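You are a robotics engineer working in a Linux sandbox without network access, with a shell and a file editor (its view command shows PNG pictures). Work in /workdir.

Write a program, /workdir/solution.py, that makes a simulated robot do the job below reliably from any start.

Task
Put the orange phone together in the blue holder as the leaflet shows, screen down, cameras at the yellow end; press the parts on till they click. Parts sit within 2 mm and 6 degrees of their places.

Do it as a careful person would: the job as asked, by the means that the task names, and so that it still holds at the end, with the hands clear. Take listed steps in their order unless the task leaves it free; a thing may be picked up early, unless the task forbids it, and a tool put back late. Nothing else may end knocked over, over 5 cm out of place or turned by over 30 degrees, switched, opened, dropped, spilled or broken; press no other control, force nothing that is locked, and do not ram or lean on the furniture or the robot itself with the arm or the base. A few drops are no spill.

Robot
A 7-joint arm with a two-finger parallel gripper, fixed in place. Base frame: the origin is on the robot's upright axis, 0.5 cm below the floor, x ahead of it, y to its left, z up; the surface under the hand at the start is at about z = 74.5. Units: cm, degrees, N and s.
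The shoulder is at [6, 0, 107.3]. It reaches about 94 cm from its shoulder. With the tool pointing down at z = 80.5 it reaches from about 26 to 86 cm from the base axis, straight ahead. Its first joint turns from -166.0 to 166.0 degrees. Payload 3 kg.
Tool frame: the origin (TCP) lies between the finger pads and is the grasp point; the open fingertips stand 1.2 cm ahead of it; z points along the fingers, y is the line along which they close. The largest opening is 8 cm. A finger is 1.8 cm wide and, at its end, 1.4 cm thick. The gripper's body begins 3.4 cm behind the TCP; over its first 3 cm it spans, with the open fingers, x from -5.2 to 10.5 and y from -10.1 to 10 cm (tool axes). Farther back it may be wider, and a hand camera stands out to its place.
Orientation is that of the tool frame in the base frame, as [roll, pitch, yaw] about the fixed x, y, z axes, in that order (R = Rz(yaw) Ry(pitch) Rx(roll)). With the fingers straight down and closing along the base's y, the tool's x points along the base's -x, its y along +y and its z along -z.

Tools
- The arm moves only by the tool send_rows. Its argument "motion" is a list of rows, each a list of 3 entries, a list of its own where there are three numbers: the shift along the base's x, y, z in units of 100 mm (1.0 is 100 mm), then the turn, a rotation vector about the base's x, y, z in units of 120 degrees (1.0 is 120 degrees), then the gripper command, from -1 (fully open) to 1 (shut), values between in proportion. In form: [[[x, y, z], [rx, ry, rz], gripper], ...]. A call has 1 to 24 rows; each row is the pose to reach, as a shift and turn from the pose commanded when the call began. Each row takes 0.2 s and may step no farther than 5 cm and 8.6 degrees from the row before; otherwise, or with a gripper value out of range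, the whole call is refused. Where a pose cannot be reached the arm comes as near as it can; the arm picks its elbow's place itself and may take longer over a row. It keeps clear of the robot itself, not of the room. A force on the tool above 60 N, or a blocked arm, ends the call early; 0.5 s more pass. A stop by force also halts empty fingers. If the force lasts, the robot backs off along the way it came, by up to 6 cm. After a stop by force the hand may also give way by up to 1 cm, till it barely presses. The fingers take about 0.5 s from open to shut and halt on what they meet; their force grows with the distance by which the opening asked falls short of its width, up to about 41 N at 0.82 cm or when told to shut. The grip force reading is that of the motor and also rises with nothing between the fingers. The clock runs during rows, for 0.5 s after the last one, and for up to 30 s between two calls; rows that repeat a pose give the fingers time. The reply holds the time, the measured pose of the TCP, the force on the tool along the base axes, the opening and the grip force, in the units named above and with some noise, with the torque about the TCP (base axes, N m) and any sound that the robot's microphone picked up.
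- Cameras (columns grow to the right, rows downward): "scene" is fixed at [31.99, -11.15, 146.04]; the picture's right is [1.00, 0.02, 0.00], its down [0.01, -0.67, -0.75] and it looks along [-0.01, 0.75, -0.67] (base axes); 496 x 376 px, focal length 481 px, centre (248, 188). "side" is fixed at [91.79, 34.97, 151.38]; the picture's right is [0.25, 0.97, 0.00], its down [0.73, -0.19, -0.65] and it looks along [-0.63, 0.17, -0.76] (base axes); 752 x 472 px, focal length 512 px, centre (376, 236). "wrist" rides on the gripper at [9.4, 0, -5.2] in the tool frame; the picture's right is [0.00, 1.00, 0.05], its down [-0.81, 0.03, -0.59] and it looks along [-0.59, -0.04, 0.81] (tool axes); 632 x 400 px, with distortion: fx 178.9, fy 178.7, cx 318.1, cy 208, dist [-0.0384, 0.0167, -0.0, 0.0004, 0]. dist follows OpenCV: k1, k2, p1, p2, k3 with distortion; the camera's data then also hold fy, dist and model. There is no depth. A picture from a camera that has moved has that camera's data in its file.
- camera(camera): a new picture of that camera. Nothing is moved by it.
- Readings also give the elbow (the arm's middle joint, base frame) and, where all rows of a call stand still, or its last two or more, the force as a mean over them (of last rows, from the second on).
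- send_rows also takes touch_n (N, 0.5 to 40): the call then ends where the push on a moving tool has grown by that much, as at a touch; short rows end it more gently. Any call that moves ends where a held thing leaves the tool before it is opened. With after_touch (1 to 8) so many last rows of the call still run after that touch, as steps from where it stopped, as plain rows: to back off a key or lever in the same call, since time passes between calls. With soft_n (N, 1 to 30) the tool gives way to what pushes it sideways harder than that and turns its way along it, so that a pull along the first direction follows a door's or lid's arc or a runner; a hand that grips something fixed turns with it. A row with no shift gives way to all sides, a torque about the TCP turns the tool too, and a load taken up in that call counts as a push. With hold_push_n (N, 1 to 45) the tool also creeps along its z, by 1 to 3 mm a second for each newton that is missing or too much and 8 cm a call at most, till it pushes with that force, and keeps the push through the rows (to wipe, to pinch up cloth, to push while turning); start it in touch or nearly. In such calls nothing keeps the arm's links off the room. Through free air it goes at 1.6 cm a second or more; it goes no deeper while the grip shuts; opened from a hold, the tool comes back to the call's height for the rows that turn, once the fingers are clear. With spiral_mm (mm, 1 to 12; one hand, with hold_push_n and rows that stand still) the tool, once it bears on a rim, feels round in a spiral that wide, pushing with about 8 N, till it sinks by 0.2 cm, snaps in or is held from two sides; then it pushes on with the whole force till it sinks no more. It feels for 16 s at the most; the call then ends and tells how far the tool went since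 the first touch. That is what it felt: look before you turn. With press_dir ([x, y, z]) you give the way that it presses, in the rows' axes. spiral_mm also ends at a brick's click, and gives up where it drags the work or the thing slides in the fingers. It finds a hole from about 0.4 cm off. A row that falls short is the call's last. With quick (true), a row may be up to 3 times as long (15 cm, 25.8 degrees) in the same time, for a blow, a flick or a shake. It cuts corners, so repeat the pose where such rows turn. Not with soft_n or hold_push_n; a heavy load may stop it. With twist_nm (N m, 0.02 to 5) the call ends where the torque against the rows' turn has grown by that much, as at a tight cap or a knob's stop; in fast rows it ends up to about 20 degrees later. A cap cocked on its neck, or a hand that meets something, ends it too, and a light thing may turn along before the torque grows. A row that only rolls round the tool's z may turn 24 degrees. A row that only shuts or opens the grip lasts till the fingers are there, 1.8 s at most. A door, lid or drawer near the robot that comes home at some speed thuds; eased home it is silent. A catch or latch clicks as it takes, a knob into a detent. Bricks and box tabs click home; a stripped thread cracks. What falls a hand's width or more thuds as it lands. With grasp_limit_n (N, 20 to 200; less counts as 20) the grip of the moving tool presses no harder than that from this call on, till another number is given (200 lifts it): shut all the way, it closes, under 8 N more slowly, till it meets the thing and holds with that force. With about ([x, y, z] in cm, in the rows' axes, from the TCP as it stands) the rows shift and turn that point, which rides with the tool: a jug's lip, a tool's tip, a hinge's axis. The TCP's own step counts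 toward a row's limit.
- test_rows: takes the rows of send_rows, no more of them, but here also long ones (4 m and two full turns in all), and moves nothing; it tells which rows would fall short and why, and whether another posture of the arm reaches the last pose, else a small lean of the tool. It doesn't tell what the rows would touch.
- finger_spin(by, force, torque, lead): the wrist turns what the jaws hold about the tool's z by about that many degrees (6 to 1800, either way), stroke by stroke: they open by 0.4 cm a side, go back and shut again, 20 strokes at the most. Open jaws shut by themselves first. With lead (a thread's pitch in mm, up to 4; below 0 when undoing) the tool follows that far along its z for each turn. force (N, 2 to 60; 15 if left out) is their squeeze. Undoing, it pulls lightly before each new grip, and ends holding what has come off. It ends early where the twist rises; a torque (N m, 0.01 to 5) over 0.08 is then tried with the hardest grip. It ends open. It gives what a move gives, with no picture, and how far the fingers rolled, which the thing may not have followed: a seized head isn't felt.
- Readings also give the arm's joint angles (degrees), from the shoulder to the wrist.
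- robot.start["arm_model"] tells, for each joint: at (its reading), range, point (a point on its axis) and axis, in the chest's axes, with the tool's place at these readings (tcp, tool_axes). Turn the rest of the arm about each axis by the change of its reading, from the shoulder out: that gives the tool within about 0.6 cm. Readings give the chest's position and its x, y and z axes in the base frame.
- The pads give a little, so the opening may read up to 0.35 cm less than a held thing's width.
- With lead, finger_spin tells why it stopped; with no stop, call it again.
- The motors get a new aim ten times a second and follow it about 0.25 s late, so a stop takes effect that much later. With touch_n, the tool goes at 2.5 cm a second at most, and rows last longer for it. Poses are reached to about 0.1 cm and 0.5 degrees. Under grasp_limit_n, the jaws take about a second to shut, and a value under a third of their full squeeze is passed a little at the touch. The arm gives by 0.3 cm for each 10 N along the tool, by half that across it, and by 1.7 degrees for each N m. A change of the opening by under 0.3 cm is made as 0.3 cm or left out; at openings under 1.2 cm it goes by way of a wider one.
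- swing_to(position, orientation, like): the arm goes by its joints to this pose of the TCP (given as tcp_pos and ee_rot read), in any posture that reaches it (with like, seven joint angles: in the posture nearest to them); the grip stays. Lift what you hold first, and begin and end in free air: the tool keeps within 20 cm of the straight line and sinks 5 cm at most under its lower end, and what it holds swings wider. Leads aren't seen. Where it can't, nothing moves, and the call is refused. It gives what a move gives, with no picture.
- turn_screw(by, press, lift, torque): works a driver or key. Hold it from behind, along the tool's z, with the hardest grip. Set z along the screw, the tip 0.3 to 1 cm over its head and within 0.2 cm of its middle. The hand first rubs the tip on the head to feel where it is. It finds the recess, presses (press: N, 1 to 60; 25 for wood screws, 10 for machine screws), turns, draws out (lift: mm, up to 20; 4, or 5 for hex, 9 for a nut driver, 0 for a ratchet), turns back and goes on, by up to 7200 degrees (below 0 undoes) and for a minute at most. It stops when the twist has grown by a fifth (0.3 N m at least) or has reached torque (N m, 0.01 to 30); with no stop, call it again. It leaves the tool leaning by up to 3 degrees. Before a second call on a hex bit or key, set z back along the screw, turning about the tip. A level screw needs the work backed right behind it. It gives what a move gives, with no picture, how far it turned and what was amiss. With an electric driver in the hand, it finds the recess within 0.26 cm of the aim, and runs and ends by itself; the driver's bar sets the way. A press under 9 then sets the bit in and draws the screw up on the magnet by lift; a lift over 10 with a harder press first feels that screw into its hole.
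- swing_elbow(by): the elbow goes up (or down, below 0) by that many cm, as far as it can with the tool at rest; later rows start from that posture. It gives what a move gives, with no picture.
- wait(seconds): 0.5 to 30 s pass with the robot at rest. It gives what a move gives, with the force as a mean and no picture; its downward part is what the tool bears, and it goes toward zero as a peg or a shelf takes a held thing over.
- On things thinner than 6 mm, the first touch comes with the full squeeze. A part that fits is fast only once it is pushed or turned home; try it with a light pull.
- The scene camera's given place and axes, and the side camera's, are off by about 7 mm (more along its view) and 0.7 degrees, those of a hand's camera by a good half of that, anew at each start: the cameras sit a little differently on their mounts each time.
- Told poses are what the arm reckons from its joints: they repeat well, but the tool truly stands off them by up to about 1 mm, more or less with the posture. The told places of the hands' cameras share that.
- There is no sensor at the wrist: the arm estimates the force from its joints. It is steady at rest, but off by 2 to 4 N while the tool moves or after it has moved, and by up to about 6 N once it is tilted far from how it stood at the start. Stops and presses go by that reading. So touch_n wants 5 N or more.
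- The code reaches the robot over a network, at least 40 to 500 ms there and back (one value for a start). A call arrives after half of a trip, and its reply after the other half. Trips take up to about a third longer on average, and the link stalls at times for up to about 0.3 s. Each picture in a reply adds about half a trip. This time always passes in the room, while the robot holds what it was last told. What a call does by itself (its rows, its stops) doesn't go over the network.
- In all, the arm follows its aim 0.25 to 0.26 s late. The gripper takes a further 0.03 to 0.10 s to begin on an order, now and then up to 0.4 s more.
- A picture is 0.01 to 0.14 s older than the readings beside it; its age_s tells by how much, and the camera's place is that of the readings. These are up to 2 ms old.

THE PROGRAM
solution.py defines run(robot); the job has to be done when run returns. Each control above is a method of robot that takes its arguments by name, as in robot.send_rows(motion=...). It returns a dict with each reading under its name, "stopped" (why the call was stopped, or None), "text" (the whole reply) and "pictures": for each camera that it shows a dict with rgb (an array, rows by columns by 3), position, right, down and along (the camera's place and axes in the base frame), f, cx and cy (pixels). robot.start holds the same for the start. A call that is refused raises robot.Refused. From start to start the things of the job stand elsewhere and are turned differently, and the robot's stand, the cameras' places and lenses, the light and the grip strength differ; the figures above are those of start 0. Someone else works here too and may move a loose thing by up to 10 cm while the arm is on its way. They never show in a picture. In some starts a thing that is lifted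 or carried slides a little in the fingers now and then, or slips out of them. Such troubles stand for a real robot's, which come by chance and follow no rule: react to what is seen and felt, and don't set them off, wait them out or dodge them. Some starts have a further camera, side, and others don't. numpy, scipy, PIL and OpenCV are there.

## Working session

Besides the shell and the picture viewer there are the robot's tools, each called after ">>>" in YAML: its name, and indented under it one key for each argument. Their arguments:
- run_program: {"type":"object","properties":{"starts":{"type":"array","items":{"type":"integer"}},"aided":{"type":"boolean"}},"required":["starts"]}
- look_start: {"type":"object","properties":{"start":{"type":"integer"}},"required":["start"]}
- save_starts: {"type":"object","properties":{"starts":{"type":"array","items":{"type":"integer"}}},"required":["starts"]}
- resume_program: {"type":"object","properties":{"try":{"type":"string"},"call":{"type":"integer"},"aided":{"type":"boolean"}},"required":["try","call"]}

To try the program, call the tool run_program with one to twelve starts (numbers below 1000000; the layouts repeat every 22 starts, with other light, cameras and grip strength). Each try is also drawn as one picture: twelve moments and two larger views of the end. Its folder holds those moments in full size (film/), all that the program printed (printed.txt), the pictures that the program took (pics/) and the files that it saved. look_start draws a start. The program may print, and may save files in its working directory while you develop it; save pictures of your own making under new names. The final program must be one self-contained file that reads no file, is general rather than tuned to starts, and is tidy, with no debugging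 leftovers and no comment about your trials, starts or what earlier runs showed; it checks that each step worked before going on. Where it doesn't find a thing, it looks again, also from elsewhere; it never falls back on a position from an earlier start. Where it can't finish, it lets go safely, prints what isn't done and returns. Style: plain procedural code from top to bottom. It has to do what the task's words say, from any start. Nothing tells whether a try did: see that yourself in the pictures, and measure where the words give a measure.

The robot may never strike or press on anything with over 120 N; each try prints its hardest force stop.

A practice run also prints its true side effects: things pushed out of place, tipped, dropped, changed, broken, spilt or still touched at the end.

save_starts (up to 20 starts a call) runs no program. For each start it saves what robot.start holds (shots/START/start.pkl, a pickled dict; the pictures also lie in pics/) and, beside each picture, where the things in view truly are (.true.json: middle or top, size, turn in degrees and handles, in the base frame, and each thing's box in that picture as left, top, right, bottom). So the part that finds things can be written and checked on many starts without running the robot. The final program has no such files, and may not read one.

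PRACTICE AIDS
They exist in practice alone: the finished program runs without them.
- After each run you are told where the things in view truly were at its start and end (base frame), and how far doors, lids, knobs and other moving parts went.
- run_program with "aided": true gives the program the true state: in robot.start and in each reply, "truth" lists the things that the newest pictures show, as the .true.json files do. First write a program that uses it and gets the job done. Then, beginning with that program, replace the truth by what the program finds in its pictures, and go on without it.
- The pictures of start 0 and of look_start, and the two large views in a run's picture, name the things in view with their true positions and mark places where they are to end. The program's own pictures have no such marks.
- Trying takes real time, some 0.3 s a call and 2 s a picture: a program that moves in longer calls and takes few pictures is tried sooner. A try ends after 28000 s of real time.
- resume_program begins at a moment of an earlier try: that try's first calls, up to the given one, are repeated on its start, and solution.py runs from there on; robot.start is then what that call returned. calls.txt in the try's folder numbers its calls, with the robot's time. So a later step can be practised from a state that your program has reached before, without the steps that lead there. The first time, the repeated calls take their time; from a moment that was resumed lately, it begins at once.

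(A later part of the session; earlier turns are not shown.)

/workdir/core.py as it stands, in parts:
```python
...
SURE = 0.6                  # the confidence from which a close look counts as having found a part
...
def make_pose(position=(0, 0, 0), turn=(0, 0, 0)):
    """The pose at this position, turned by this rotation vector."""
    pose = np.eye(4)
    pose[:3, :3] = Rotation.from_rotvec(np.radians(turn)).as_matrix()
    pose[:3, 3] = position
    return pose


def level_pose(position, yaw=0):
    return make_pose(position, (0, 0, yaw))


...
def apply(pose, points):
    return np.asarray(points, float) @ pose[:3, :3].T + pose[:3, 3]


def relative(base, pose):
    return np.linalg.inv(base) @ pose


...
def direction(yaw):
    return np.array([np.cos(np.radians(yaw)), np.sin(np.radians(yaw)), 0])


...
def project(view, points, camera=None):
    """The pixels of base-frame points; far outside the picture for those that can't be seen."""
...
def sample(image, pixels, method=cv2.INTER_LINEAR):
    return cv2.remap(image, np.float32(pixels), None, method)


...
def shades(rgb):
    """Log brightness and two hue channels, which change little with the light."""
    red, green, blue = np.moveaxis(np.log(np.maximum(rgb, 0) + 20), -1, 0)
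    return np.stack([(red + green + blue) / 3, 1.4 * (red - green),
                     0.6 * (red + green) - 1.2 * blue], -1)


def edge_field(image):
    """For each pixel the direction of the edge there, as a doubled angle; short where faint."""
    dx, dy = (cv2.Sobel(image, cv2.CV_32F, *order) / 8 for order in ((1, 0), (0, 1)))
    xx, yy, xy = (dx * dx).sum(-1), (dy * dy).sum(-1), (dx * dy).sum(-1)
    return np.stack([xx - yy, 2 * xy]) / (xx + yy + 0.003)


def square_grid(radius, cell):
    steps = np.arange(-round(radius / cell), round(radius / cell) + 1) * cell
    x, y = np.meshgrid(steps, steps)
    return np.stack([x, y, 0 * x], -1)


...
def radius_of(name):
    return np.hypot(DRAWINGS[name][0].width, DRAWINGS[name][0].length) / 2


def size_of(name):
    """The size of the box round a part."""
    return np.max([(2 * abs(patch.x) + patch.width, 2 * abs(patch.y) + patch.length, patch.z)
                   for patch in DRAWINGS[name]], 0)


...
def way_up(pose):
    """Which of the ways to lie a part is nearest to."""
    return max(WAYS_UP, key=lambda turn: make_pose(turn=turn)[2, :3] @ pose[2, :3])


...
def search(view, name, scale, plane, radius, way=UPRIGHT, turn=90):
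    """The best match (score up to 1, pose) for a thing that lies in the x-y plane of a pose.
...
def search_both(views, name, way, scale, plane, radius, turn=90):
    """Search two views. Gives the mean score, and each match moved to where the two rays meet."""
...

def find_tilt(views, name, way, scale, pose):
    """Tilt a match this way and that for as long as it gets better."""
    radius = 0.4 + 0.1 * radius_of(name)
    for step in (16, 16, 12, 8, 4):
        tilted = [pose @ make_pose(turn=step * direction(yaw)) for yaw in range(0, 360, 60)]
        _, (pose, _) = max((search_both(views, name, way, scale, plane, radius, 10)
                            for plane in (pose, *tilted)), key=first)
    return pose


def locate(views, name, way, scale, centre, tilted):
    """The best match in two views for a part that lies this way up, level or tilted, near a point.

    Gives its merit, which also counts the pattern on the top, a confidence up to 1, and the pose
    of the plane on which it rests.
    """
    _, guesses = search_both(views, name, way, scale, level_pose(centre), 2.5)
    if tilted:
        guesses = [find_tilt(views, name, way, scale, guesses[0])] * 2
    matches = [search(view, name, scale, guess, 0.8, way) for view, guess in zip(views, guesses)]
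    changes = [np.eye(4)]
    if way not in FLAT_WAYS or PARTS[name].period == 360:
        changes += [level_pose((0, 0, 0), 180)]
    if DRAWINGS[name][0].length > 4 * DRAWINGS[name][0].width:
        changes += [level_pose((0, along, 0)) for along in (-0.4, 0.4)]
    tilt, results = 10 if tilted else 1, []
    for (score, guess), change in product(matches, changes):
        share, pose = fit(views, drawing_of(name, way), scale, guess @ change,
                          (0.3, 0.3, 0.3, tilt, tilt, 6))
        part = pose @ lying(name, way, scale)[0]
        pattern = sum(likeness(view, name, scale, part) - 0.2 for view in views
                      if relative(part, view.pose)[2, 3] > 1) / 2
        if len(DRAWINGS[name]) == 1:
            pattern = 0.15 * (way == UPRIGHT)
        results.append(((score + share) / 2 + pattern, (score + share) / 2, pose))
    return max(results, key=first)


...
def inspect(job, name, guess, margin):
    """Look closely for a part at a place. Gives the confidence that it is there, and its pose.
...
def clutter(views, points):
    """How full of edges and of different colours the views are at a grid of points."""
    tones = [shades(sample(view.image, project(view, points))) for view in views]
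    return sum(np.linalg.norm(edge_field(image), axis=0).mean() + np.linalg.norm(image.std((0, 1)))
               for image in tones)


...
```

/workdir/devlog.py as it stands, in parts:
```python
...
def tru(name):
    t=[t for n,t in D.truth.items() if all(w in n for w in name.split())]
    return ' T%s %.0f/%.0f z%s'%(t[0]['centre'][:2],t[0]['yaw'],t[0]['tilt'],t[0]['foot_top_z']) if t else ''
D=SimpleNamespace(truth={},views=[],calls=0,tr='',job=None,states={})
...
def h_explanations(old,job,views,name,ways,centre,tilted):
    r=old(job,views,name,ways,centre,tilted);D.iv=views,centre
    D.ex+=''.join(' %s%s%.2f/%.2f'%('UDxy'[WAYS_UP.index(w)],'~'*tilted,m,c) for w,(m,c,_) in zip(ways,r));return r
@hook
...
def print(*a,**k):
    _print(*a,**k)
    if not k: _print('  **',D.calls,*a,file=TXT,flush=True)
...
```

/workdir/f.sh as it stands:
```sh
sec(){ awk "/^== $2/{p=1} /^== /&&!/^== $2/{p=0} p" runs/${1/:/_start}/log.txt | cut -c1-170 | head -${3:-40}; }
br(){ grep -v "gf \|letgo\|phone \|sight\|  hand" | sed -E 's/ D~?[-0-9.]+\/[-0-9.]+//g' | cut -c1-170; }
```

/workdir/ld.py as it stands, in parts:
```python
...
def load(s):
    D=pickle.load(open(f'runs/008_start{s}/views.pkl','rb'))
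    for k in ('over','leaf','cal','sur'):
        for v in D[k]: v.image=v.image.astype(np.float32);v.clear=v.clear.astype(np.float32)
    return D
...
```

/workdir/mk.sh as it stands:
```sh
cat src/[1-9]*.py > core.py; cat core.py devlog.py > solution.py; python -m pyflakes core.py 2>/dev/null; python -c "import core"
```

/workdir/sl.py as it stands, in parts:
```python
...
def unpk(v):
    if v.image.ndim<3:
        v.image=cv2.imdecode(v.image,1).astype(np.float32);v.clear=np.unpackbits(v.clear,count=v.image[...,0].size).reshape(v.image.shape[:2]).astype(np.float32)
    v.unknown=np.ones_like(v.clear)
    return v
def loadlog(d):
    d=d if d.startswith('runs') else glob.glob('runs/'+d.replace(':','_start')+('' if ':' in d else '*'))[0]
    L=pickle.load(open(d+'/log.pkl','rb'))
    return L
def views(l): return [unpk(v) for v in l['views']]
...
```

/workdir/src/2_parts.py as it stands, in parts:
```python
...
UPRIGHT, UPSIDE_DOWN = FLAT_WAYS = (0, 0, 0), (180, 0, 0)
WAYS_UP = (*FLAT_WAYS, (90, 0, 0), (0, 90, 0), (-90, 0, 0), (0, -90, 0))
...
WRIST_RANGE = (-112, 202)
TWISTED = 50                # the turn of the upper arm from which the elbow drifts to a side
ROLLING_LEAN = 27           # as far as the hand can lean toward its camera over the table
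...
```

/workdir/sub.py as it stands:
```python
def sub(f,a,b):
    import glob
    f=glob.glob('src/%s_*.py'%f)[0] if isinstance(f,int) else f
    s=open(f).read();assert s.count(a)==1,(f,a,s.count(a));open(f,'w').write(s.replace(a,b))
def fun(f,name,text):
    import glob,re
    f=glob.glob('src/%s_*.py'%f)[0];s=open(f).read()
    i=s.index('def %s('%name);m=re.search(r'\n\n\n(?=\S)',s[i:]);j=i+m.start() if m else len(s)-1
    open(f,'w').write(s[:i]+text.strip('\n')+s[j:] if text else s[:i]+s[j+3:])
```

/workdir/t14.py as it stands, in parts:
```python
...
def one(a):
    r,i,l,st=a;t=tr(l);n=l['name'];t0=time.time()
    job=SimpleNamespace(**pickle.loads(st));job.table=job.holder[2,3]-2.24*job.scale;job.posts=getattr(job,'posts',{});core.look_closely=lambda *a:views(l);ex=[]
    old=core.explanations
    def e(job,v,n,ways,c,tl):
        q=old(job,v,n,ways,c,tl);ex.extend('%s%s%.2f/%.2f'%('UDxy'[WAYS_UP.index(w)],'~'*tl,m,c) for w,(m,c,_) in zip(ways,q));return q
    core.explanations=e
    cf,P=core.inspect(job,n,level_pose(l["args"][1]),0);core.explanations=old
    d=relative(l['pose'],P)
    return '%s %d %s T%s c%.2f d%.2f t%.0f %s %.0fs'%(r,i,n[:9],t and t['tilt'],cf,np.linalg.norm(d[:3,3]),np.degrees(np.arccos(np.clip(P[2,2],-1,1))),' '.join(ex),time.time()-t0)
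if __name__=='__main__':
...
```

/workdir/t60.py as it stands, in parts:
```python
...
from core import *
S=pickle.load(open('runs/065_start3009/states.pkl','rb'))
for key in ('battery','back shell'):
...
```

>>> resume_program:
  try: "065_start3009"
  call: 1209
  aided: true

```text
start 3009: the program crashed; ended at 2043 s after 16 calls; force stops 0; side effects: none; picture: runs/067_start3009/film.png
truly, at the start (base frame, cm): screen frame middle [61.0, 24.2, 75.0], turned -108.0 degrees; orange flex strip middle [59.5, -6.3, 74.9], turned -151.0 degrees; green main board middle [66.9, -2.1, 74.7], turned 93.0 degrees; blue charge board middle [58.4, 1.8, 74.8], turned -119.0 degrees; black earpiece middle [62.6, -13.9, 74.7], turned 66.0 degrees; silver memory module middle [52.0, -8.7, 74.7], turned -130.0 degrees; copper heat spreader middle [58.0, -24.1, 74.7], turned -115.0 degrees; large black camera middle [57.6, -11.3, 74.8], turned -115.0 degrees; small gold camera middle [55.2, -16.5, 74.8], turned -115.0 degrees; round vibration motor middle [52.6, -21.2, 74.7], turned 68.0 degrees; white loudspeaker middle [60.2, -19.2, 74.8], turned 60.0 degrees; yellow-edged battery middle [68.0, 34.1, 74.9], turned 71.0 degrees; charging coil middle [59.5, 35.5, 74.8], turned -99.0 degrees; orange back shell middle [66.9, 44.8, 75.0], turned 81.0 degrees; lens cover middle [50.2, -13.7, 74.7], turned 96.0 degrees; round fingerprint reader middle [47.5, -19.2, 74.7], turned 61.0 degrees
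truly, at the end (base frame, cm): screen frame middle [68.2, 9.1, 75.6], turned -99.0 degrees; orange flex strip middle [67.1, 9.3, 76.0], turned -99.0 degrees; green main board middle [72.4, 8.5, 75.8], turned -98.0 degrees; blue charge board middle [62.9, 9.9, 75.9], turned -99.0 degrees; black earpiece middle [73.4, 6.7, 76.1], turned -98.0 degrees; silver memory module middle [71.7, 7.1, 76.1], turned -99.0 degrees; copper heat spreader middle [72.1, 9.6, 76.0], turned -99.0 degrees; large black camera middle [73.9, 10.0, 76.2], turned -8.0 degrees; small gold camera middle [73.6, 8.4, 76.2], turned -99.0 degrees; round vibration motor middle [62.9, 11.5, 76.1], turned 95.0 degrees; white loudspeaker middle [62.4, 8.5, 76.1], turned 81.0 degrees; yellow-edged battery middle [67.9, 33.9, 74.9], turned 71.0 degrees; charging coil middle [59.4, 35.1, 74.8], turned -100.0 degrees; orange back shell middle [66.8, 44.4, 75.0], turned 81.0 degrees; lens cover middle [50.2, -13.7, 74.7], turned 96.0 degrees; round fingerprint reader middle [47.5, -19.2, 74.7], turned 61.0 degrees
1210 (55.44 7.21 102.31) -172.1 wt -0 [94.1, -33.6, -79.3, 129.4, -37.6, 63.6, 28.0]
1212 (69.06 5.40 80.85) 171.7 wt -13 [6.7, 36.3, -1.8, 107.9, 1.7, 35.9, 12.1]
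1214 (70.16 12.10 80.92) 171.1 wt -20 [11.7, 38.9, -1.1, 103.0, 1.6, 37.9, 18.5]
1216 (66.97 34.85 79.79) -41.3 wt 109 [7.9, 51.8, 26.7, 87.5, -29.0, 47.6, -93.1]
1217 (66.60 38.31 79.70) -19.3 wt 128 [8.7, 55.7, 30.5, 82.3, -32.3, 50.8, -111.9]
1219 (64.39 31.90 79.63) -19.4 wt 132 [1.2, 48.0, 30.8, 97.4, -33.0, 44.2, -112.6]
1221 (67.68 33.88 79.10) -18.9 wt 132 [4.7, 53.9, 29.8, 86.5, -33.0, 48.4, -114.5]
1222 (67.82 33.93 76.78) -19.3 wt 132 [5.4, 56.7, 28.9, 85.1, -33.4, 46.9, -114.2]
1223 (67.72 33.91 75.74) -19.3 wt 132 [5.7, 57.8, 28.4, 84.6, -33.8, 46.1, -114.0]
1224 (67.72 33.91 75.73) -18.8 wt 132 [5.7, 57.9, 28.5, 84.6, -33.9, 46.1, -114.5]
FAILED x
1225 (67.69 33.87 85.61) -18.9 wt 132 [2.6, 47.5, 32.8, 88.1, -29.8, 53.2, -116.2]
Traceback (most recent call last):
  File "solution.py", line 1892, in <lambda>
    globals()[f.__name__[2:]]=lambda *a,**k:f(old,*a,**k)
                                            ~^^^^^^^^^^^^
  File "solution.py", line 1983, in h_run
    try: (resume if 'resume' in globals() else old)(Counting(robot))
         ~~~~~~~~~~~~~~~~~~~~~~~~~~~~~~~~~~~~~~~~~~^^^^^^^^^^^^^^^^^
  File "solution.py", line 2038, in resume
    move(job,raised(job.pose,10))
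    ~~~~^^^^^^^^^^^^^^^^^^^^^^^^^
  File "solution.py", line 843, in move
    return follow(job, path(job, job.pose, target, step) + [target] * rest, **options)
  File "solution.py", line 833, in follow
    send(job, [(pose[:3, 3] - job.pose[:3, 3], turn_between(job.pose, pose))
    ~~~~^^^^^^^^^^^^^^^^^^^^^^^^^^^^^^^^^^^^^^^^^^^^^^^^^^^^^^^^^^^^^^^^^^^^
  File "solution.py", line 1892, in <lambda>
    globals()[f.__name__[2:]]=lambda *a,**k:f(old,*a,**k)
                                            ~^^^^^^^^^^^^
  File "solution.py", line 2042, in h_send
    if D.calls>1222: raise job.robot.Refused('x')
                     ^^^^^^^^^^^^^^^^^^^^^^^^^^^^
Refused: x
```

```bash
cd /workdir && sed -i 's/^TWISTED = 50 /TWISTED = 70 /' src/2_parts.py && sh mk.sh && cat sl.py && cat > t61.py <<'E'
from sl import *
T=[]
for r,i in (('065:3006',86),('065:3011',64),('065:3009',181),('065:3012',177),('065:3010',443),('065:3013',121)):
    L=loadlog(r);l=L[i];v=views(l)[0]
    im=np.clip(v.image,0,255).astype(np.uint8);im=cv2.resize(im,(632,400));cv2.putText(im,r+' '+l['name'],(5,15),0,.5,(255,0,0));T.append(im)
cv2.imwrite('v/a.png',np.vstack([np.hstack(T[i:i+2]) for i in (0,2,4)])[...,::-1])
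E
python t61.py
```

```text
import sys,glob,re
from ld import *
def unpk(v):
    if v.image.ndim<3:
        v.image=cv2.imdecode(v.image,1).astype(np.float32);v.clear=np.unpackbits(v.clear,count=v.image[...,0].size).reshape(v.image.shape[:2]).astype(np.float32)
    v.unknown=np.ones_like(v.clear)
    return v
def loadlog(d):
    d=d if d.startswith('runs') else glob.glob('runs/'+d.replace(':','_start')+('' if ':' in d else '*'))[0]
    L=pickle.load(open(d+'/log.pkl','rb'))
    return L
def views(l): return [unpk(v) for v in l['views']]
def crop(v,P,n,s,size=400,draw=True,R=None,drawing=None,DP=None):
    r=R or max(radius_of(n)*1.15,1.8)
    c=project(v,apply(P,face_of(DRAWINGS[n])));d=(P[:3,3]-v.pose[:3,3])@v.pose[:3,2];h=r/d*v.focal[0]*1.15;k=size/2/h
    M=np.array([[k,0,size/2-k*c[0]],[0,k,size/2-k*c[1]]])
    im=cv2.warpAffine(np.uint8(255*(bgr(v)/255.)**.75),M,(size,size),flags=cv2.INTER_CUBIC)
    if draw:
        pts,nr,walls,_=edge_model(drawing or DRAWINGS[n]);Q=P if DP is None else DP
        f=((v.pose[:3,3]-apply(Q,pts*s))*(nr@Q[:3,:3].T)).sum(1)>0;pts=pts-np.outer(walls*f,(0,0,1))
        for p in project(v,apply(Q,pts*s))@M[:,:2].T+M[:,2]: cv2.circle(im,(int(p[0]*16),int(p[1]*16)),8,(255,0,255),-1,cv2.LINE_AA,4)
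    return im
if __name__=='__main__':
    ims=[];lab=[];items=[]
    for a in sys.argv[1:]:
        if re.match(r'0\d\d(:\d+)?$',a): L=loadlog(a);continue
        I=[int(x) for x in a.split(',')] if a[0].isdigit() else [i for i,l in enumerate(L) if re.search(a,l['tag'])]
        items+=[(i,L[i],k,v) for i in I for k,v in enumerate(views(L[i]))]
    n=len(items);cols=2 if n<=4 else 3 if n<=6 else 4 if n<=12 else 6 if n<=24 else 8
    for i,l,k,v in items:
        P=l['poses'][k] if 'poses' in l else l['pose'];ph=l['tag'][0]=='p'
        ims.append(crop(v,P,l['name'],l['scale'],1260//cols,R=3.5 if ph else None,drawing=phone_drawing(l['mounted']) if ph else None,DP=l['phone'] if ph else None));lab.append(f"{i} {l['tag']}")
    mont(ims,cols,'v/a.png',1,lab)
```

View /workdir/v/a.png

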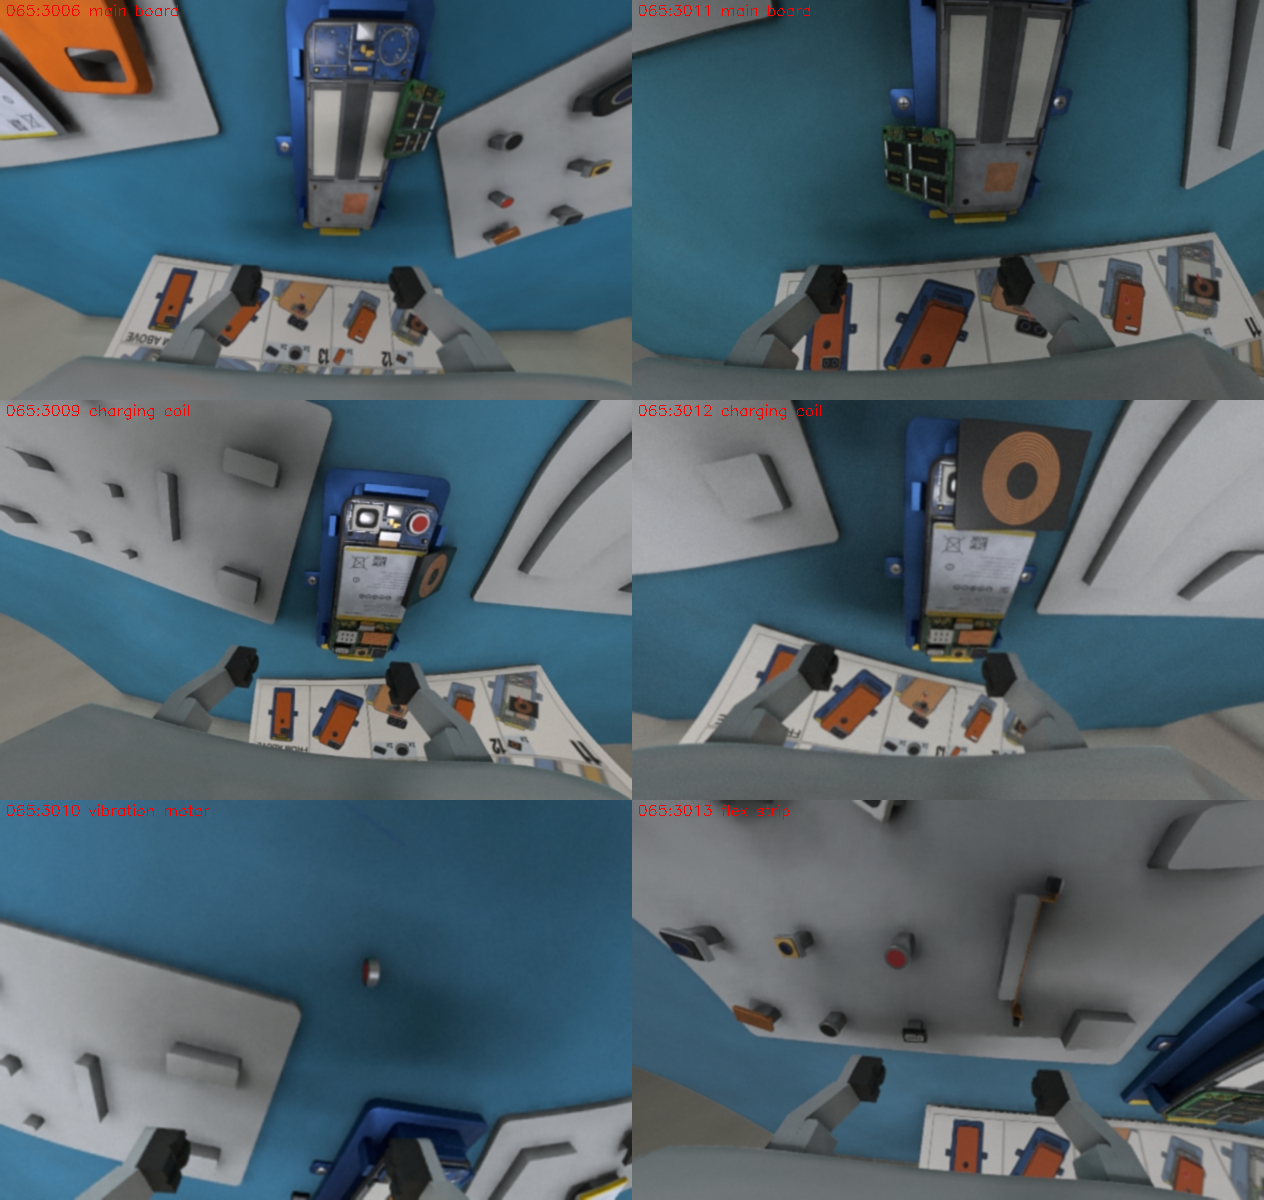

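```bash
cd /workdir && cat > t62.py <<'E'
from sl import *
def tr(l): return next((t for n,t in l['truth'].items() if all(w in n for w in l['name'].split())),None)
R=[]
for d in sorted(glob.glob('runs/065_*')):
    L=loadlog(d);txt=open(d+'/log.txt').read()
    n0=next(i for i,l in enumerate(L) if l['tag'][0]=='l')
    SV=[views(l)[0] for l in L[:n0] if l['tag'][0]=='s']
    seen=set()
    for m in re.finditer(r'  loc (\d+) (.*?) \(',txt):
        i=int(m[1]);l=L[i];P=l['pose'];t=tr(l);w=way_up(P)
        if w==UPRIGHT or w not in WAYS_UP[:4]: continue
        c=[float(x.split('/')[1]) for x in m[2].split() if x[0]=='UDxy'[WAYS_UP.index(w)]]
        if not c or max(c)<.4: continue
        mid=apply(P,(0,0,size_of(l['name'])[2]/2))
        key=(l['name'],tuple((mid/1).round()[:2]))
        if key in seen: continue
        seen.add(key)
        true=t is not None and np.hypot(*(mid[:2]-t['centre'][:2]))<.8
        g=mid+square_grid(min(radius_of(l['name']),1.0),.1)
        cl=[clutter([v],g) for v in SV if sample(v.clear,project(v,g)).min()>.99 and np.linalg.norm(v.pose[:3,3]-mid)<32]
        R.append((true,min(cl,default=9),max(c),d[-4:],i,l['name'][:6],'UDxy'[WAYS_UP.index(w)],len(cl),clutter(views(l),g)/2))
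pickle.dump(R,open('bare.pkl','wb'))
for true in (1,0):
    print('TRUE' if true else 'FALSE',sum(r[0]==true for r in R))
    print('; '.join('%.2f/%.2f c%.2f %s:%d %s %s'%(r[1],r[8],r[2],*r[3:7]) for r in sorted(R) if r[0]==true and (true or r[1]<.25 or r[2]>.56)))
E
python t62.py
```

```text
TRUE 44
0.02/0.50 c0.67 3007:213 small  D; 0.03/1.05 c0.75 3009:120 small  x; 0.03/0.89 c0.74 3009:80 earpie x; 0.03/0.99 c0.46 3010:202 vibrat y; 0.03/0.94 c0.54 3009:159 vibrat y; 0.03/0.57 c0.72 3010:859 lens c D; 0.03/0.40 c0.47 3007:302 vibrat D; 0.03/0.40 c0.51 3007:262 vibrat D; 0.03/1.08 c0.78 3010:189 loudsp x; 0.03/0.91 c0.74 3009:78 earpie x; 0.03/0.24 c0.68 3010:520 chargi D; 0.04/1.06 c0.54 3010:730 lens c y; 0.04/1.05 c0.55 3010:550 lens c y; 0.04/1.01 c0.48 3014:155 vibrat y; 0.04/1.11 c0.81 3010:200 vibrat D; 0.04/1.01 c0.82 3010:187 loudsp D; 0.04/1.00 c0.44 3014:156 vibrat x; 0.04/0.52 c0.71 3010:856 lens c D; 0.04/1.12 c0.75 3012:129 large  x; 0.04/1.09 c0.79 3012:141 small  x; 0.04/1.00 c0.80 3012:123 large  D; 0.05/0.44 c0.51 3007:319 vibrat D; 0.05/1.00 c0.81 3014:118 large  x; 0.05/0.54 c0.73 3009:157 vibrat D; 0.05/1.07 c0.68 3012:126 large  x; 0.05/0.90 c0.71 3007:89 earpie x; 0.05/0.45 c0.67 3007:671 lens c D; 0.05/0.93 c0.70 3007:86 earpie D; 0.06/1.09 c0.84 3007:215 small  x; 0.06/0.95 c0.46 3007:382 vibrat y; 0.06/0.58 c0.77 3009:136 vibrat D; 0.07/0.79 c0.66 3007:179 memory y; 0.07/0.82 c0.64 3007:84 earpie D; 0.08/0.81 c0.78 3014:151 vibrat D; 0.10/1.19 c0.62 3014:67 flex s D; 0.20/1.09 c0.79 3009:118 small  D; 0.27/0.55 c0.69 3014:353 lens c D; 0.28/0.46 c0.57 3007:114 memory D; 0.36/0.63 c0.72 3012:135 small  D; 0.58/0.60 c0.72 3007:200 large  D; 0.70/0.63 c0.66 3007:209 small  D; 0.75/0.43 c0.59 3007:231 vibrat D; 0.77/0.68 c0.47 3013:80 flex s y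; 9.00/1.10 c0.76 3012:121 large  D
FALSE 154
0.03/0.25 c0.40 3010:632 lens c y; 0.03/0.39 c0.44 3010:698 lens c x; 0.03/0.55 c0.57 3010:810 lens c x; 0.03/0.72 c0.47 3010:582 lens c x; 0.03/0.48 c0.44 3010:767 lens c x; 0.03/1.00 c0.75 3014:116 large  D; 0.04/0.50 c0.55 3010:734 lens c x; 0.04/0.61 c0.45 3010:700 lens c y; 0.04/0.72 c0.54 3010:762 lens c x; 0.04/0.74 c0.47 3010:693 lens c y; 0.04/0.99 c0.69 3014:114 large  D; 0.04/0.61 c0.43 3007:131 memory x; 0.04/0.75 c0.59 3010:715 lens c x; 0.04/0.75 c0.47 3010:612 lens c y; 0.04/0.13 c0.56 3010:803 lens c y; 0.05/0.43 c0.41 3010:575 lens c x; 0.05/0.40 c0.40 3010:757 lens c x; 0.05/0.99 c0.54 3012:138 small  y; 0.05/0.73 c0.54 3010:732 lens c x; 0.05/0.57 c0.46 3010:844 lens c x; 0.05/0.48 c0.47 3010:594 lens c y; 0.06/0.31 c0.53 3010:574 lens c y; 0.06/0.72 c0.47 3010:596 lens c x; 0.06/0.70 c0.43 3010:655 lens c x; 0.06/0.26 c0.54 3010:817 lens c x; 0.07/0.75 c0.55 3010:581 lens c x; 0.07/0.74 c0.49 3010:809 lens c x; 0.07/0.36 c0.55 3010:822 lens c y; 0.07/0.41 c0.52 3010:814 lens c x; 0.07/0.65 c0.61 3007:673 lens c y; 0.07/0.55 c0.45 3007:124 memory x; 0.07/0.26 c0.52 3010:611 lens c x; 0.08/1.25 c0.50 3010:226 vibrat D; 0.08/0.70 c0.53 3010:813 lens c y; 0.09/0.25 c0.44 3010:555 lens c x; 0.09/0.59 c0.41 3010:842 lens c y; 0.09/0.61 c0.45 3010:811 lens c x; 0.10/0.38 c0.52 3010:697 lens c x; 0.10/0.51 c0.47 3010:592 lens c x; 0.10/0.15 c0.50 3010:799 lens c x; 0.11/0.54 c0.56 3007:108 memory y; 0.15/0.65 c0.47 3010:805 lens c x; 0.15/0.61 c0.43 3007:110 memory y; 0.17/0.37 c0.59 3010:565 lens c x; 0.19/0.07 c0.44 3012:183 chargi D; 0.20/0.77 c0.51 3010:709 lens c x; 0.20/0.73 c0.49 3007:109 memory D; 0.22/0.61 c0.46 3010:679 lens c x; 0.22/0.56 c0.42 3007:403 vibrat x; 0.23/0.63 c0.41 3010:578 lens c y; 0.30/0.97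 c0.60 3007:133 memory D; 0.30/0.88 c0.61 3010:804 lens c x; 0.31/0.55 c0.62 3013:48 charge x; 0.37/0.73 c0.58 3010:710 lens c x; 0.51/0.92 c0.58 3007:278 vibrat D; 0.51/0.48 c0.74 3014:350 lens c y; 0.61/0.85 c0.59 3007:554 vibrat D; 0.66/0.76 c0.58 3010:704 lens c x; 0.68/0.73 c0.63 3010:586 lens c x; 9.00/1.49 c0.58 3010:724 lens c y; 9.00/0.68 c0.59 3008:46 charge D; 9.00/0.94 c0.59 3012:46 charge x; 9.00/1.02 c0.64 3012:88 earpie y; 9.00/0.76 c0.65 3010:722 lens c x
```

```bash
cd /workdir && . ./f.sh; sec 065:3010 "lens" 400 | br | grep -n "loc 5[45]\|loc 582\|loc 715\|loc 810\|loc 803\|\*\*\|SHOVE\|take\|!" | cut -c1-170 | head -50; python sl.py 065:3010 550,582,715,810,803,202
```

```text
2:  loc 542  U1.56/1.07 x-0.03/0.03 y0.36/0.35 U~1.57/1.09 (46.98 36.93 75.31) -0.3 tilt 0   T[47.0, 36.9] -1/0 z[75.4, 75.8]
3:  take 3392 off 0.0 -0.1 0.1 open 3.47/3.62 lean 0 wrist 48
4:  ** 3400 lens cover: DROP 37/43
5:  loc 544  U0.06/0.19 x0.18/0.25 y0.11/0.11 U~0.08/0.21 (31.45 67.45 77.91) 58.0 tilt 164   T[39.2, 63.6] 141/90 z[73.8, 75.9]
6:  loc 546  U0.08/0.16 x0.36/0.35 y0.11/0.11 U~0.13/0.17 (18.79 70.41 75.75) 76.8 tilt 90   T[39.2, 63.6] 141/90 z[73.8, 75.9]
7:  loc 548  U0.50/0.41 x0.50/0.49 y0.43/0.42 U~0.62/0.46 (39.07 63.46 74.46) -39.5 tilt 9   T[39.2, 63.6] 141/90 z[73.8, 75.9]
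8:  loc 549  U0.51/0.48 x0.43/0.42 y0.50/0.49 U~0.55/0.49 (39.31 63.64 74.01) -42.1 tilt 5   T[39.2, 63.6] 141/90 z[73.8, 75.9]
9:  loc 550  U0.40/0.42 x0.53/0.52 y0.68/0.55 U~0.56/0.47 (38.68 64.03 75.65) -128.2 tilt 90   T[39.2, 63.6] 141/90 z[73.8, 75.9]
10:  loc 552  U0.11/0.20 x0.42/0.50 y0.38/0.43 U~0.04/0.13 (21.99 62.39 75.56) -122.4 tilt 90   T[39.2, 63.6] 141/90 z[73.8, 75.9]
11:  loc 553  U0.10/0.19 x0.36/0.42 y0.43/0.45 U~0.07/0.14 (21.15 62.73 78.70) 166.7 tilt 90   T[39.2, 63.6] 141/90 z[73.8, 75.9]
12:  loc 555  U0.19/0.22 x0.45/0.44 y0.38/0.38 U~0.15/0.19 (36.15 67.94 75.61) 143.1 tilt 90   T[39.2, 63.6] 141/90 z[73.8, 75.9]
13:  loc 557  U0.07/0.18 x0.12/0.19 y0.04/0.05 U~0.10/0.19 (20.96 68.99 74.62) 76.6 tilt 180   T[39.2, 63.6] 141/90 z[73.8, 75.9]
14:  loc 559  U0.46/0.43 x0.43/0.42 y0.54/0.53 U~0.60/0.50 (39.02 63.42 74.52) -34.2 tilt 9   T[39.2, 63.6] 141/90 z[73.8, 75.9]
30:  loc 582  U0.10/0.18 x0.47/0.47 y0.39/0.51 U~0.03/0.12 (13.14 57.92 77.23) 167.1 tilt 90   T[39.2, 63.6] 141/90 z[73.8, 75.9]
86:  take 3875 off 3.9 -2.9 2.1 open 2.34/3.62 lean 33 wrist 164
87:    ! 3876 ['stopped in row 1: the force on the tool passed its limit at '] (23.24 55.45 75.65) 57.7
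88:  ** 3879 lens cover: it is not in the fingers
117:  loc 715  U0.14/0.20 x0.53/0.59 y0.27/0.26 U~0.08/0.15 (12.86 59.10 76.52) -13.4 tilt 90   T[39.2, 63.6] 141/90 z[73.8, 75.9]
158:  take 4257 off 0.5 -0.6 -0.1 open 0.00/3.62 lean 27 wrist 170
159:  ** 4261 lens cover: it is not in the fingers
178:  take 4367 off 0.1 -0.3 -0.0 open 0.00/3.61 lean 33 wrist 153
179:  ** 4371 lens cover: it is not in the fingers
180:  loc 803  U0.13/0.22 x0.51/0.51 y0.57/0.56 U~0.32/0.26 (37.75 65.38 75.65) 54.0 tilt 90   T[38.6, 62.9] 144/161 z[73.9, 74.9]
185:  loc 810  U0.06/0.17 x0.58/0.57 y0.12/0.16 U~0.07/0.14 (20.26 69.90 76.95) -103.7 tilt 90   T[38.6, 62.9] 144/161 z[73.9, 74.9]
215:  SHOVE 4562 (38.75 63.13 74.70) -36.4 -> (37.14 64.32 74.70) -36.4  0/1:9.7 1/-0:-25.9 1/-0:-40.5 2/-0:-37.1 0/0:-36.7 -0/-1:8.7
218:  take 4586 off -0.2 0.9 0.6 open 3.47/3.62 lean 15 wrist -8
220:  take 4610 off 0.5 -0.5 0.1 open 1.92/2.07 lean 27 wrist 0
223:  take 4638 off 0.1 0.3 -0.3 open 3.47/3.62 lean 0 wrist 1
226:    ! 4663 ['heard: snap'] (29.11 69.71 79.13) -122.9
```

View /workdir/v/a.png

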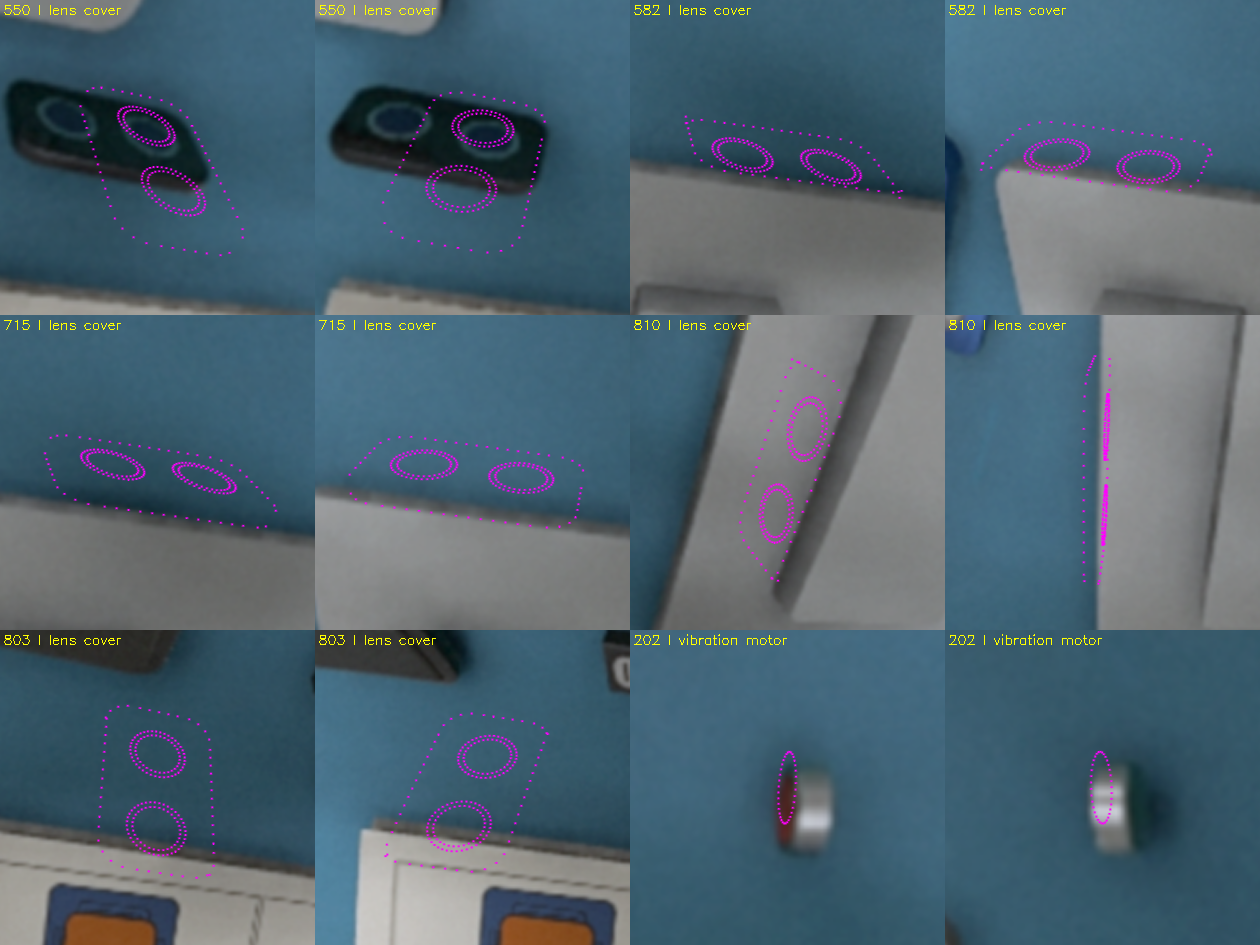

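```bash
cd /workdir && python - <<'E'
s=open('t62.py').read()
s=s.replace("SV=[views(l)[0] for l in L[:n0] if l['tag'][0]=='s']","""SV=[]
    sp=np.linalg.norm(np.subtract(*[l['spot'] for l in L if l['tag'][0]=='s'][:2]))
    for l in L[:n0]:
        if l['tag'][0]=='s':
            v=views(l)[0];grid=l['spot']-(0,0,.9)+square_grid(.85*sp,.2);px=project(v,grid)
            e=np.linalg.norm(edge_field(shades(sample(v.image,px))),axis=0)
            SV.append(np.dstack([grid,ndimage.distance_transform_edt(np.pad(((e<.3)&(sample(v.clear,px)>.99))[1:-1,1:-1],1),.2)]).reshape(-1,4))
    SV=np.vstack(SV)""")
s=s.replace("cl=[clutter([v],g) for v in SV if sample(v.clear,project(v,g)).min()>.99 and np.linalg.norm(v.pose[:3,3]-mid)<32]","cl=[SV[np.hypot(*(SV[:,:2]-mid[:2]).T)<.15,3].max(initial=0)];dd=np.hypot(*(mid[:2]-t['centre'][:2])) if t else 99")
s=s.replace("clutter(views(l),g)/2","dd").replace("'%.2f/%.2f c","'%.1f/%.0f c").replace("(true or r[1]<.25 or r[2]>.56)","(r[2]<.68 if true else r[8]>2 and (r[1]>.6 or r[2]>.58))")
open('t63.py','w').write(s)
E
python t63.py
```

```text
TRUE 44
0.0/0 c0.47 3013:80 flex s y; 0.0/0 c0.57 3007:114 memory D; 0.0/0 c0.59 3007:231 vibrat D; 0.0/0 c0.66 3007:209 small  D; 0.4/0 c0.64 3007:84 earpie D; 0.8/0 c0.62 3014:67 flex s D; 1.0/1 c0.54 3010:730 lens c y; 1.2/0 c0.51 3007:319 vibrat D; 1.5/1 c0.55 3010:550 lens c y; 1.5/0 c0.67 3007:671 lens c D; 1.6/0 c0.47 3007:302 vibrat D; 1.7/0 c0.51 3007:262 vibrat D; 1.8/0 c0.46 3007:382 vibrat y; 2.2/0 c0.67 3007:213 small  D; 2.3/0 c0.66 3007:179 memory y; 2.9/0 c0.54 3009:159 vibrat y; 3.1/0 c0.46 3010:202 vibrat y; 3.8/0 c0.48 3014:155 vibrat y; 3.9/0 c0.44 3014:156 vibrat x
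FALSE 154
0.0/6 c0.59 3008:46 charge D; 0.0/7 c0.59 3012:46 charge x; 0.0/15 c0.60 3007:133 memory D; 0.0/20 c0.63 3010:586 lens c x; 0.0/7 c0.64 3012:88 earpie y; 0.0/5 c0.65 3010:722 lens c x; 0.0/9 c0.74 3014:350 lens c y; 0.2/27 c0.59 3007:554 vibrat D; 0.4/23 c0.59 3010:565 lens c x; 0.4/4 c0.62 3013:48 charge x; 0.6/17 c0.42 3007:403 vibrat x; 0.6/16 c0.55 3010:822 lens c y; 0.7/22 c0.43 3010:655 lens c x; 0.7/5 c0.53 3010:813 lens c y; 0.8/4 c0.43 3007:110 memory y; 0.8/20 c0.47 3010:592 lens c x; 0.8/22 c0.50 3010:226 vibrat D; 0.8/5 c0.61 3010:804 lens c x; 0.8/3 c0.47 3010:693 lens c y; 0.9/7 c0.52 3010:697 lens c x; 1.0/16 c0.43 3007:131 memory x; 1.0/6 c0.50 3010:799 lens c x; 1.0/5 c0.52 3010:814 lens c x; 1.0/3 c0.56 3007:108 memory y; 1.0/17 c0.53 3010:574 lens c y; 1.0/26 c0.54 3010:732 lens c x; 1.1/13 c0.40 3010:757 lens c x; 1.1/11 c0.44 3012:183 chargi D; 1.2/15 c0.45 3007:124 memory x; 1.2/5 c0.47 3010:805 lens c x; 1.2/27 c0.59 3010:715 lens c x; 1.3/20 c0.47 3010:594 lens c y; 1.3/99 c0.69 3014:114 large  D; 1.3/23 c0.49 3010:597 lens c x; 1.3/23 c0.49 3010:719 lens c x; 1.4/5 c0.44 3010:555 lens c x; 1.4/23 c0.46 3010:844 lens c x; 1.4/19 c0.41 3010:575 lens c x; 1.5/6 c0.44 3010:698 lens c x; 1.5/18 c0.49 3010:809 lens c x; 1.6/26 c0.44 3010:767 lens c x; 1.8/28 c0.54 3010:762 lens c x; 1.8/27 c0.47 3010:582 lens c x; 1.8/2 c0.47 3010:612 lens c y; 1.8/2 c0.52 3010:611 lens c x; 2.0/3 c0.61 3007:673 lens c y; 2.1/27 c0.55 3010:734 lens c x; 2.2/99 c0.75 3014:116 large  D; 2.2/5 c0.54 3010:817 lens c x; 3.0/3 c0.56 3010:803 lens c y; 4.5/99 c0.54 3012:138 small  y
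```

```bash
cd /workdir && python - <<'E'
from sub import *
fun(4,'find_tilt','''
def find_tilt(views, name, way, scale, pose):
    """Tilt a match this way and that for as long as it gets better; at first, look widely."""
    for step in (36, 30, 16, 12, 8, 4):
        radius, turn = (2 + radius_of(name), 90) if step > 20 else (0.4 + radius_of(name) / 10, 10)
        tilted = [pose @ make_pose(turn=step * direction(yaw)) for yaw in range(0, 360, 60)]
        _, (pose, _) = max((search_both(views, name, way, scale, plane, radius, turn)
                            for plane in (pose, *tilted)), key=first)
    return pose
''')
sub(4,'''    _, guesses = search_both(views, name, way, scale, level_pose(centre), 2.5)
    if tilted:
        guesses = [find_tilt(views, name, way, scale, guesses[0])] * 2
''','''    if tilted:
        guesses = [find_tilt(views, name, way, scale, level_pose(centre))] * 2
    else:
        _, guesses = search_both(views, name, way, scale, level_pose(centre), 2.5)
''')
sub('t14.py',"    d=relative(l['pose'],P)\n","    mid=apply(P,(0,0,size_of(n)[2]/2));d=make_pose((*(mid[:2]-t['centre'][:2]),0)) if t else make_pose((99,0,0))\n")
E
sh mk.sh; python t14.py 065:3006 86 065:3011 64 065:3009 181 065:3012 177 065:3010 548,549,550,559,443,202 065:3013 121,80 065:3007 384
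```

```text
multiprocessing.pool.RemoteTraceback: 
"""
Traceback (most recent call last):
  File "/workdir/t14.py", line 14, in one
    cf,P=core.inspect(job,n,level_pose(l["args"][1]),0);core.explanations=old
                                       ~^^^^^^^^
KeyError: 'args'
"""

The above exception was the direct cause of the following exception:

Traceback (most recent call last):
  File "/workdir/t14.py", line 22, in <module>
    print('\n'.join(Pool(2).map(one,A)))
                    ~~~~~~~~~~~^^^^^^^
KeyError: 'args'
```

```bash
cd /workdir && ls runs | cut -c1-3 | uniq -c | tail -22 | tr '\n' ' '; grep -l DROP runs/*/log.txt | cut -c6-8 | uniq -c | tr '\n' ' '; cat > mkset.py <<'E'
from sl import *
def tr(l): return next((t for n,t in l['truth'].items() if all(w in n for w in l['name'].split())),None)
A=[]
for f in sorted(glob.glob('runs/0[4-9]*/log.txt')):
    d=f[:-8];txt=open(f).read()
    if 'DROP' not in txt or 'survey' not in txt: continue
    try: L=loadlog(d);S=pickle.load(open(d+'/states.pkl','rb'))
    except Exception as e: print(d,e);continue
    seen={};n0=next(i for i,l in enumerate(L) if l['tag'][0]=='l')
    if 'spot' not in [l for l in L if l['tag'][0]=='s'][0]: print('old',d);continue
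    sp=np.linalg.norm(np.subtract(*[l['spot'] for l in L if l['tag'][0]=='s'][:2]));SV=[]
    for l in L[:n0]:
        if l['tag'][0]=='s':
            v=views(l)[0];grid=l['spot']-(0,0,.9)+square_grid(.85*sp,.2);px=project(v,grid)
            e=np.linalg.norm(edge_field(shades(sample(v.image,px))),axis=0)
            q=np.dstack([grid[...,:2],ndimage.distance_transform_edt(np.pad(((e<.3)&(sample(v.clear,px)>.99))[1:-1,1:-1],1),.2)]).reshape(-1,3);SV.append(np.float32(q[q[:,2]>.7]))
    SV=np.vstack(SV)
    for m in re.finditer(r'  loc (\d+) (.*?) \(',txt):
        i=int(m[1]);l=L[i];t=tr(l);n=l['name']
        if not l['views'] or n not in S or l['call']<S[n][0] or 'posts' not in pickle.loads(S[n][1]): continue
        c=max(float(x.split('/')[1]) for x in m[2].split())
        near=t is not None and np.hypot(*(l['args'][1][:2]-t['centre'][:2]))<2.3+radius_of(n)
        if near and (t['tilt']>6 or c<.6): key=(n,*np.round(t['centre'][:2]),t['tilt']//10);lim=2
        elif t is not None and not near and c>.48: key=(n,*np.round(l['pose'][:2,3]/8));lim=1
        else: continue
        seen[key]=seen.get(key,0)+1
        if seen[key]<=lim: A.append((d[5:8]+':'+d[14:],i,l,S[n][1],SV,near))
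pickle.dump(A,open('set.pkl','wb'));print(len(A),sum(a[5] for a in A))
E
python mkset.py; ls -la set.pkl
```

```text
      1 045       1 046       1 047       1 048       1 049       9 051       1 052       1 053       9 054       1 055       1 056       1 057       1 058       1 059       9 060       1 061       1 062       1 063       1 064       9 065       1 066       1 067       9 065 194 127
-rw-r--r-- 1 agent agent 126948950 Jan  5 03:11 set.pkl
```

```bash
cd /workdir && cat > ev.py <<'E'
# offline: inspect on the test set; usage: ev.py tag [regex on "run rec name"]
from sl import *
import core,time
from multiprocessing import Pool
cv2.setNumThreads(1)
def tr(l): return next((t for n,t in l['truth'].items() if all(w in n for w in l['name'].split())),None)
def verdict(n,t,cf,P):
    mid=apply(P,(0,0,size_of(n)[2]/2));d=np.hypot(*(mid[:2]-t['centre'][:2]));tl=np.degrees(np.arccos(np.clip(P[2,2],-1,1)));dz=mid[2]-np.mean(t['foot_top_z'])
    ok=d<.5 and abs(dz)<.4 and abs(tl-t['tilt'])<22
    return ('ok' if ok else 'near' if d<1 else 'FALSE') if cf>SURE else 'weak' if d<1 and cf>SURE-.15 else 'none','c%.2f d%.1f z%.1f t%.0f'%(cf,d,dz,tl)
def one(k):
    r,i,l,st,bare,near=A[k];t=tr(l);n=l['name'];t0=time.time()
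    job=SimpleNamespace(**pickle.loads(st));job.bare_spots=bare;V=[unpk(SimpleNamespace(**vars(v))) for v in l['views']];core.look_closely=lambda *a:V;ex=[]
    old=core.explanations
    def e(job,v,n,ways,c,tl):
        q=old(job,v,n,ways,c,tl);ex.extend('%s%s%.2f/%.2f'%('UDxy'[WAYS_UP.index(w)],'~'*tl,m,c) for w,(m,c,_) in zip(ways,q));return q
    core.explanations=e
    cf,P=core.inspect(job,n,level_pose(l["args"][1]),0);core.explanations=old
    return (r,i,n,near,t['tilt'],*verdict(n,t,cf,P),' '.join(ex),time.time()-t0,P)
A=pickle.load(open('set.pkl','rb'))
if __name__=='__main__':
    K=[k for k,a in enumerate(A) if re.search(sys.argv[2] if sys.argv[2:] else '','%s %d %s'%(a[0],a[1],a[2]['name']))]
    R=Pool(2).map(one,K,1);pickle.dump(R,open('ev_%s.pkl'%sys.argv[1],'wb'))
    import collections
    print(collections.Counter((r[3],r[5]) for r in R),'mean %.1f s'%np.mean([r[8] for r in R]))
    for r in R:
        if (r[5]!='ok' if r[3] else r[5]=='FALSE') or len(R)<16: print(r[0][4:],r[1],r[2][:8],'T%d'%r[4] if r[3] else 'far',r[5],r[6],r[7] if len(R)<16 or r[5]=='FALSE' else '')
E
time python ev.py a "3006 86|3011 64|3009 181|3012 177|3010 54[89]|3013 (80|12)"
```

```text
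Counter({(np.True_, 'ok'): 3, (np.True_, 'weak'): 3}) mean 5.5 s
3006 86 main boa T36 ok c0.81 d0.1 z-0.0 t37 U0.16/0.27 D-0.19/-0.16 U~1.07/0.81 D~0.14/0.17
3009 181 charging T37 ok c0.99 d0.0 z-0.0 t37 U0.20/0.26 D0.38/0.41 U~1.49/0.99 D~-0.13/-0.10
3010 548 lens cov T90 weak c0.47 d0.2 z-0.2 t9 U0.50/0.41 D0.33/0.32 x0.37/0.36 y0.48/0.47 U~0.62/0.47 D~0.33/0.32
3010 549 lens cov T90 weak c0.51 d0.1 z-0.6 t5 U0.52/0.49 D0.21/0.20 x0.42/0.42 y0.49/0.48 U~0.56/0.51 D~-0.08/-0.09
3011 64 main boa T41 ok c0.76 d0.0 z0.0 t40 U0.11/0.20 D0.14/0.17 U~0.96/0.76 D~0.22/0.25
3013 80 flex str T83 weak c0.48 d0.2 z-0.1 t90 U0.43/0.47 D-0.03/-0.06 y0.60/0.48 U~0.44/0.44 D~0.00/0.05
real	0m18.230s
user	0m32.272s
sys	0m0.852s
```

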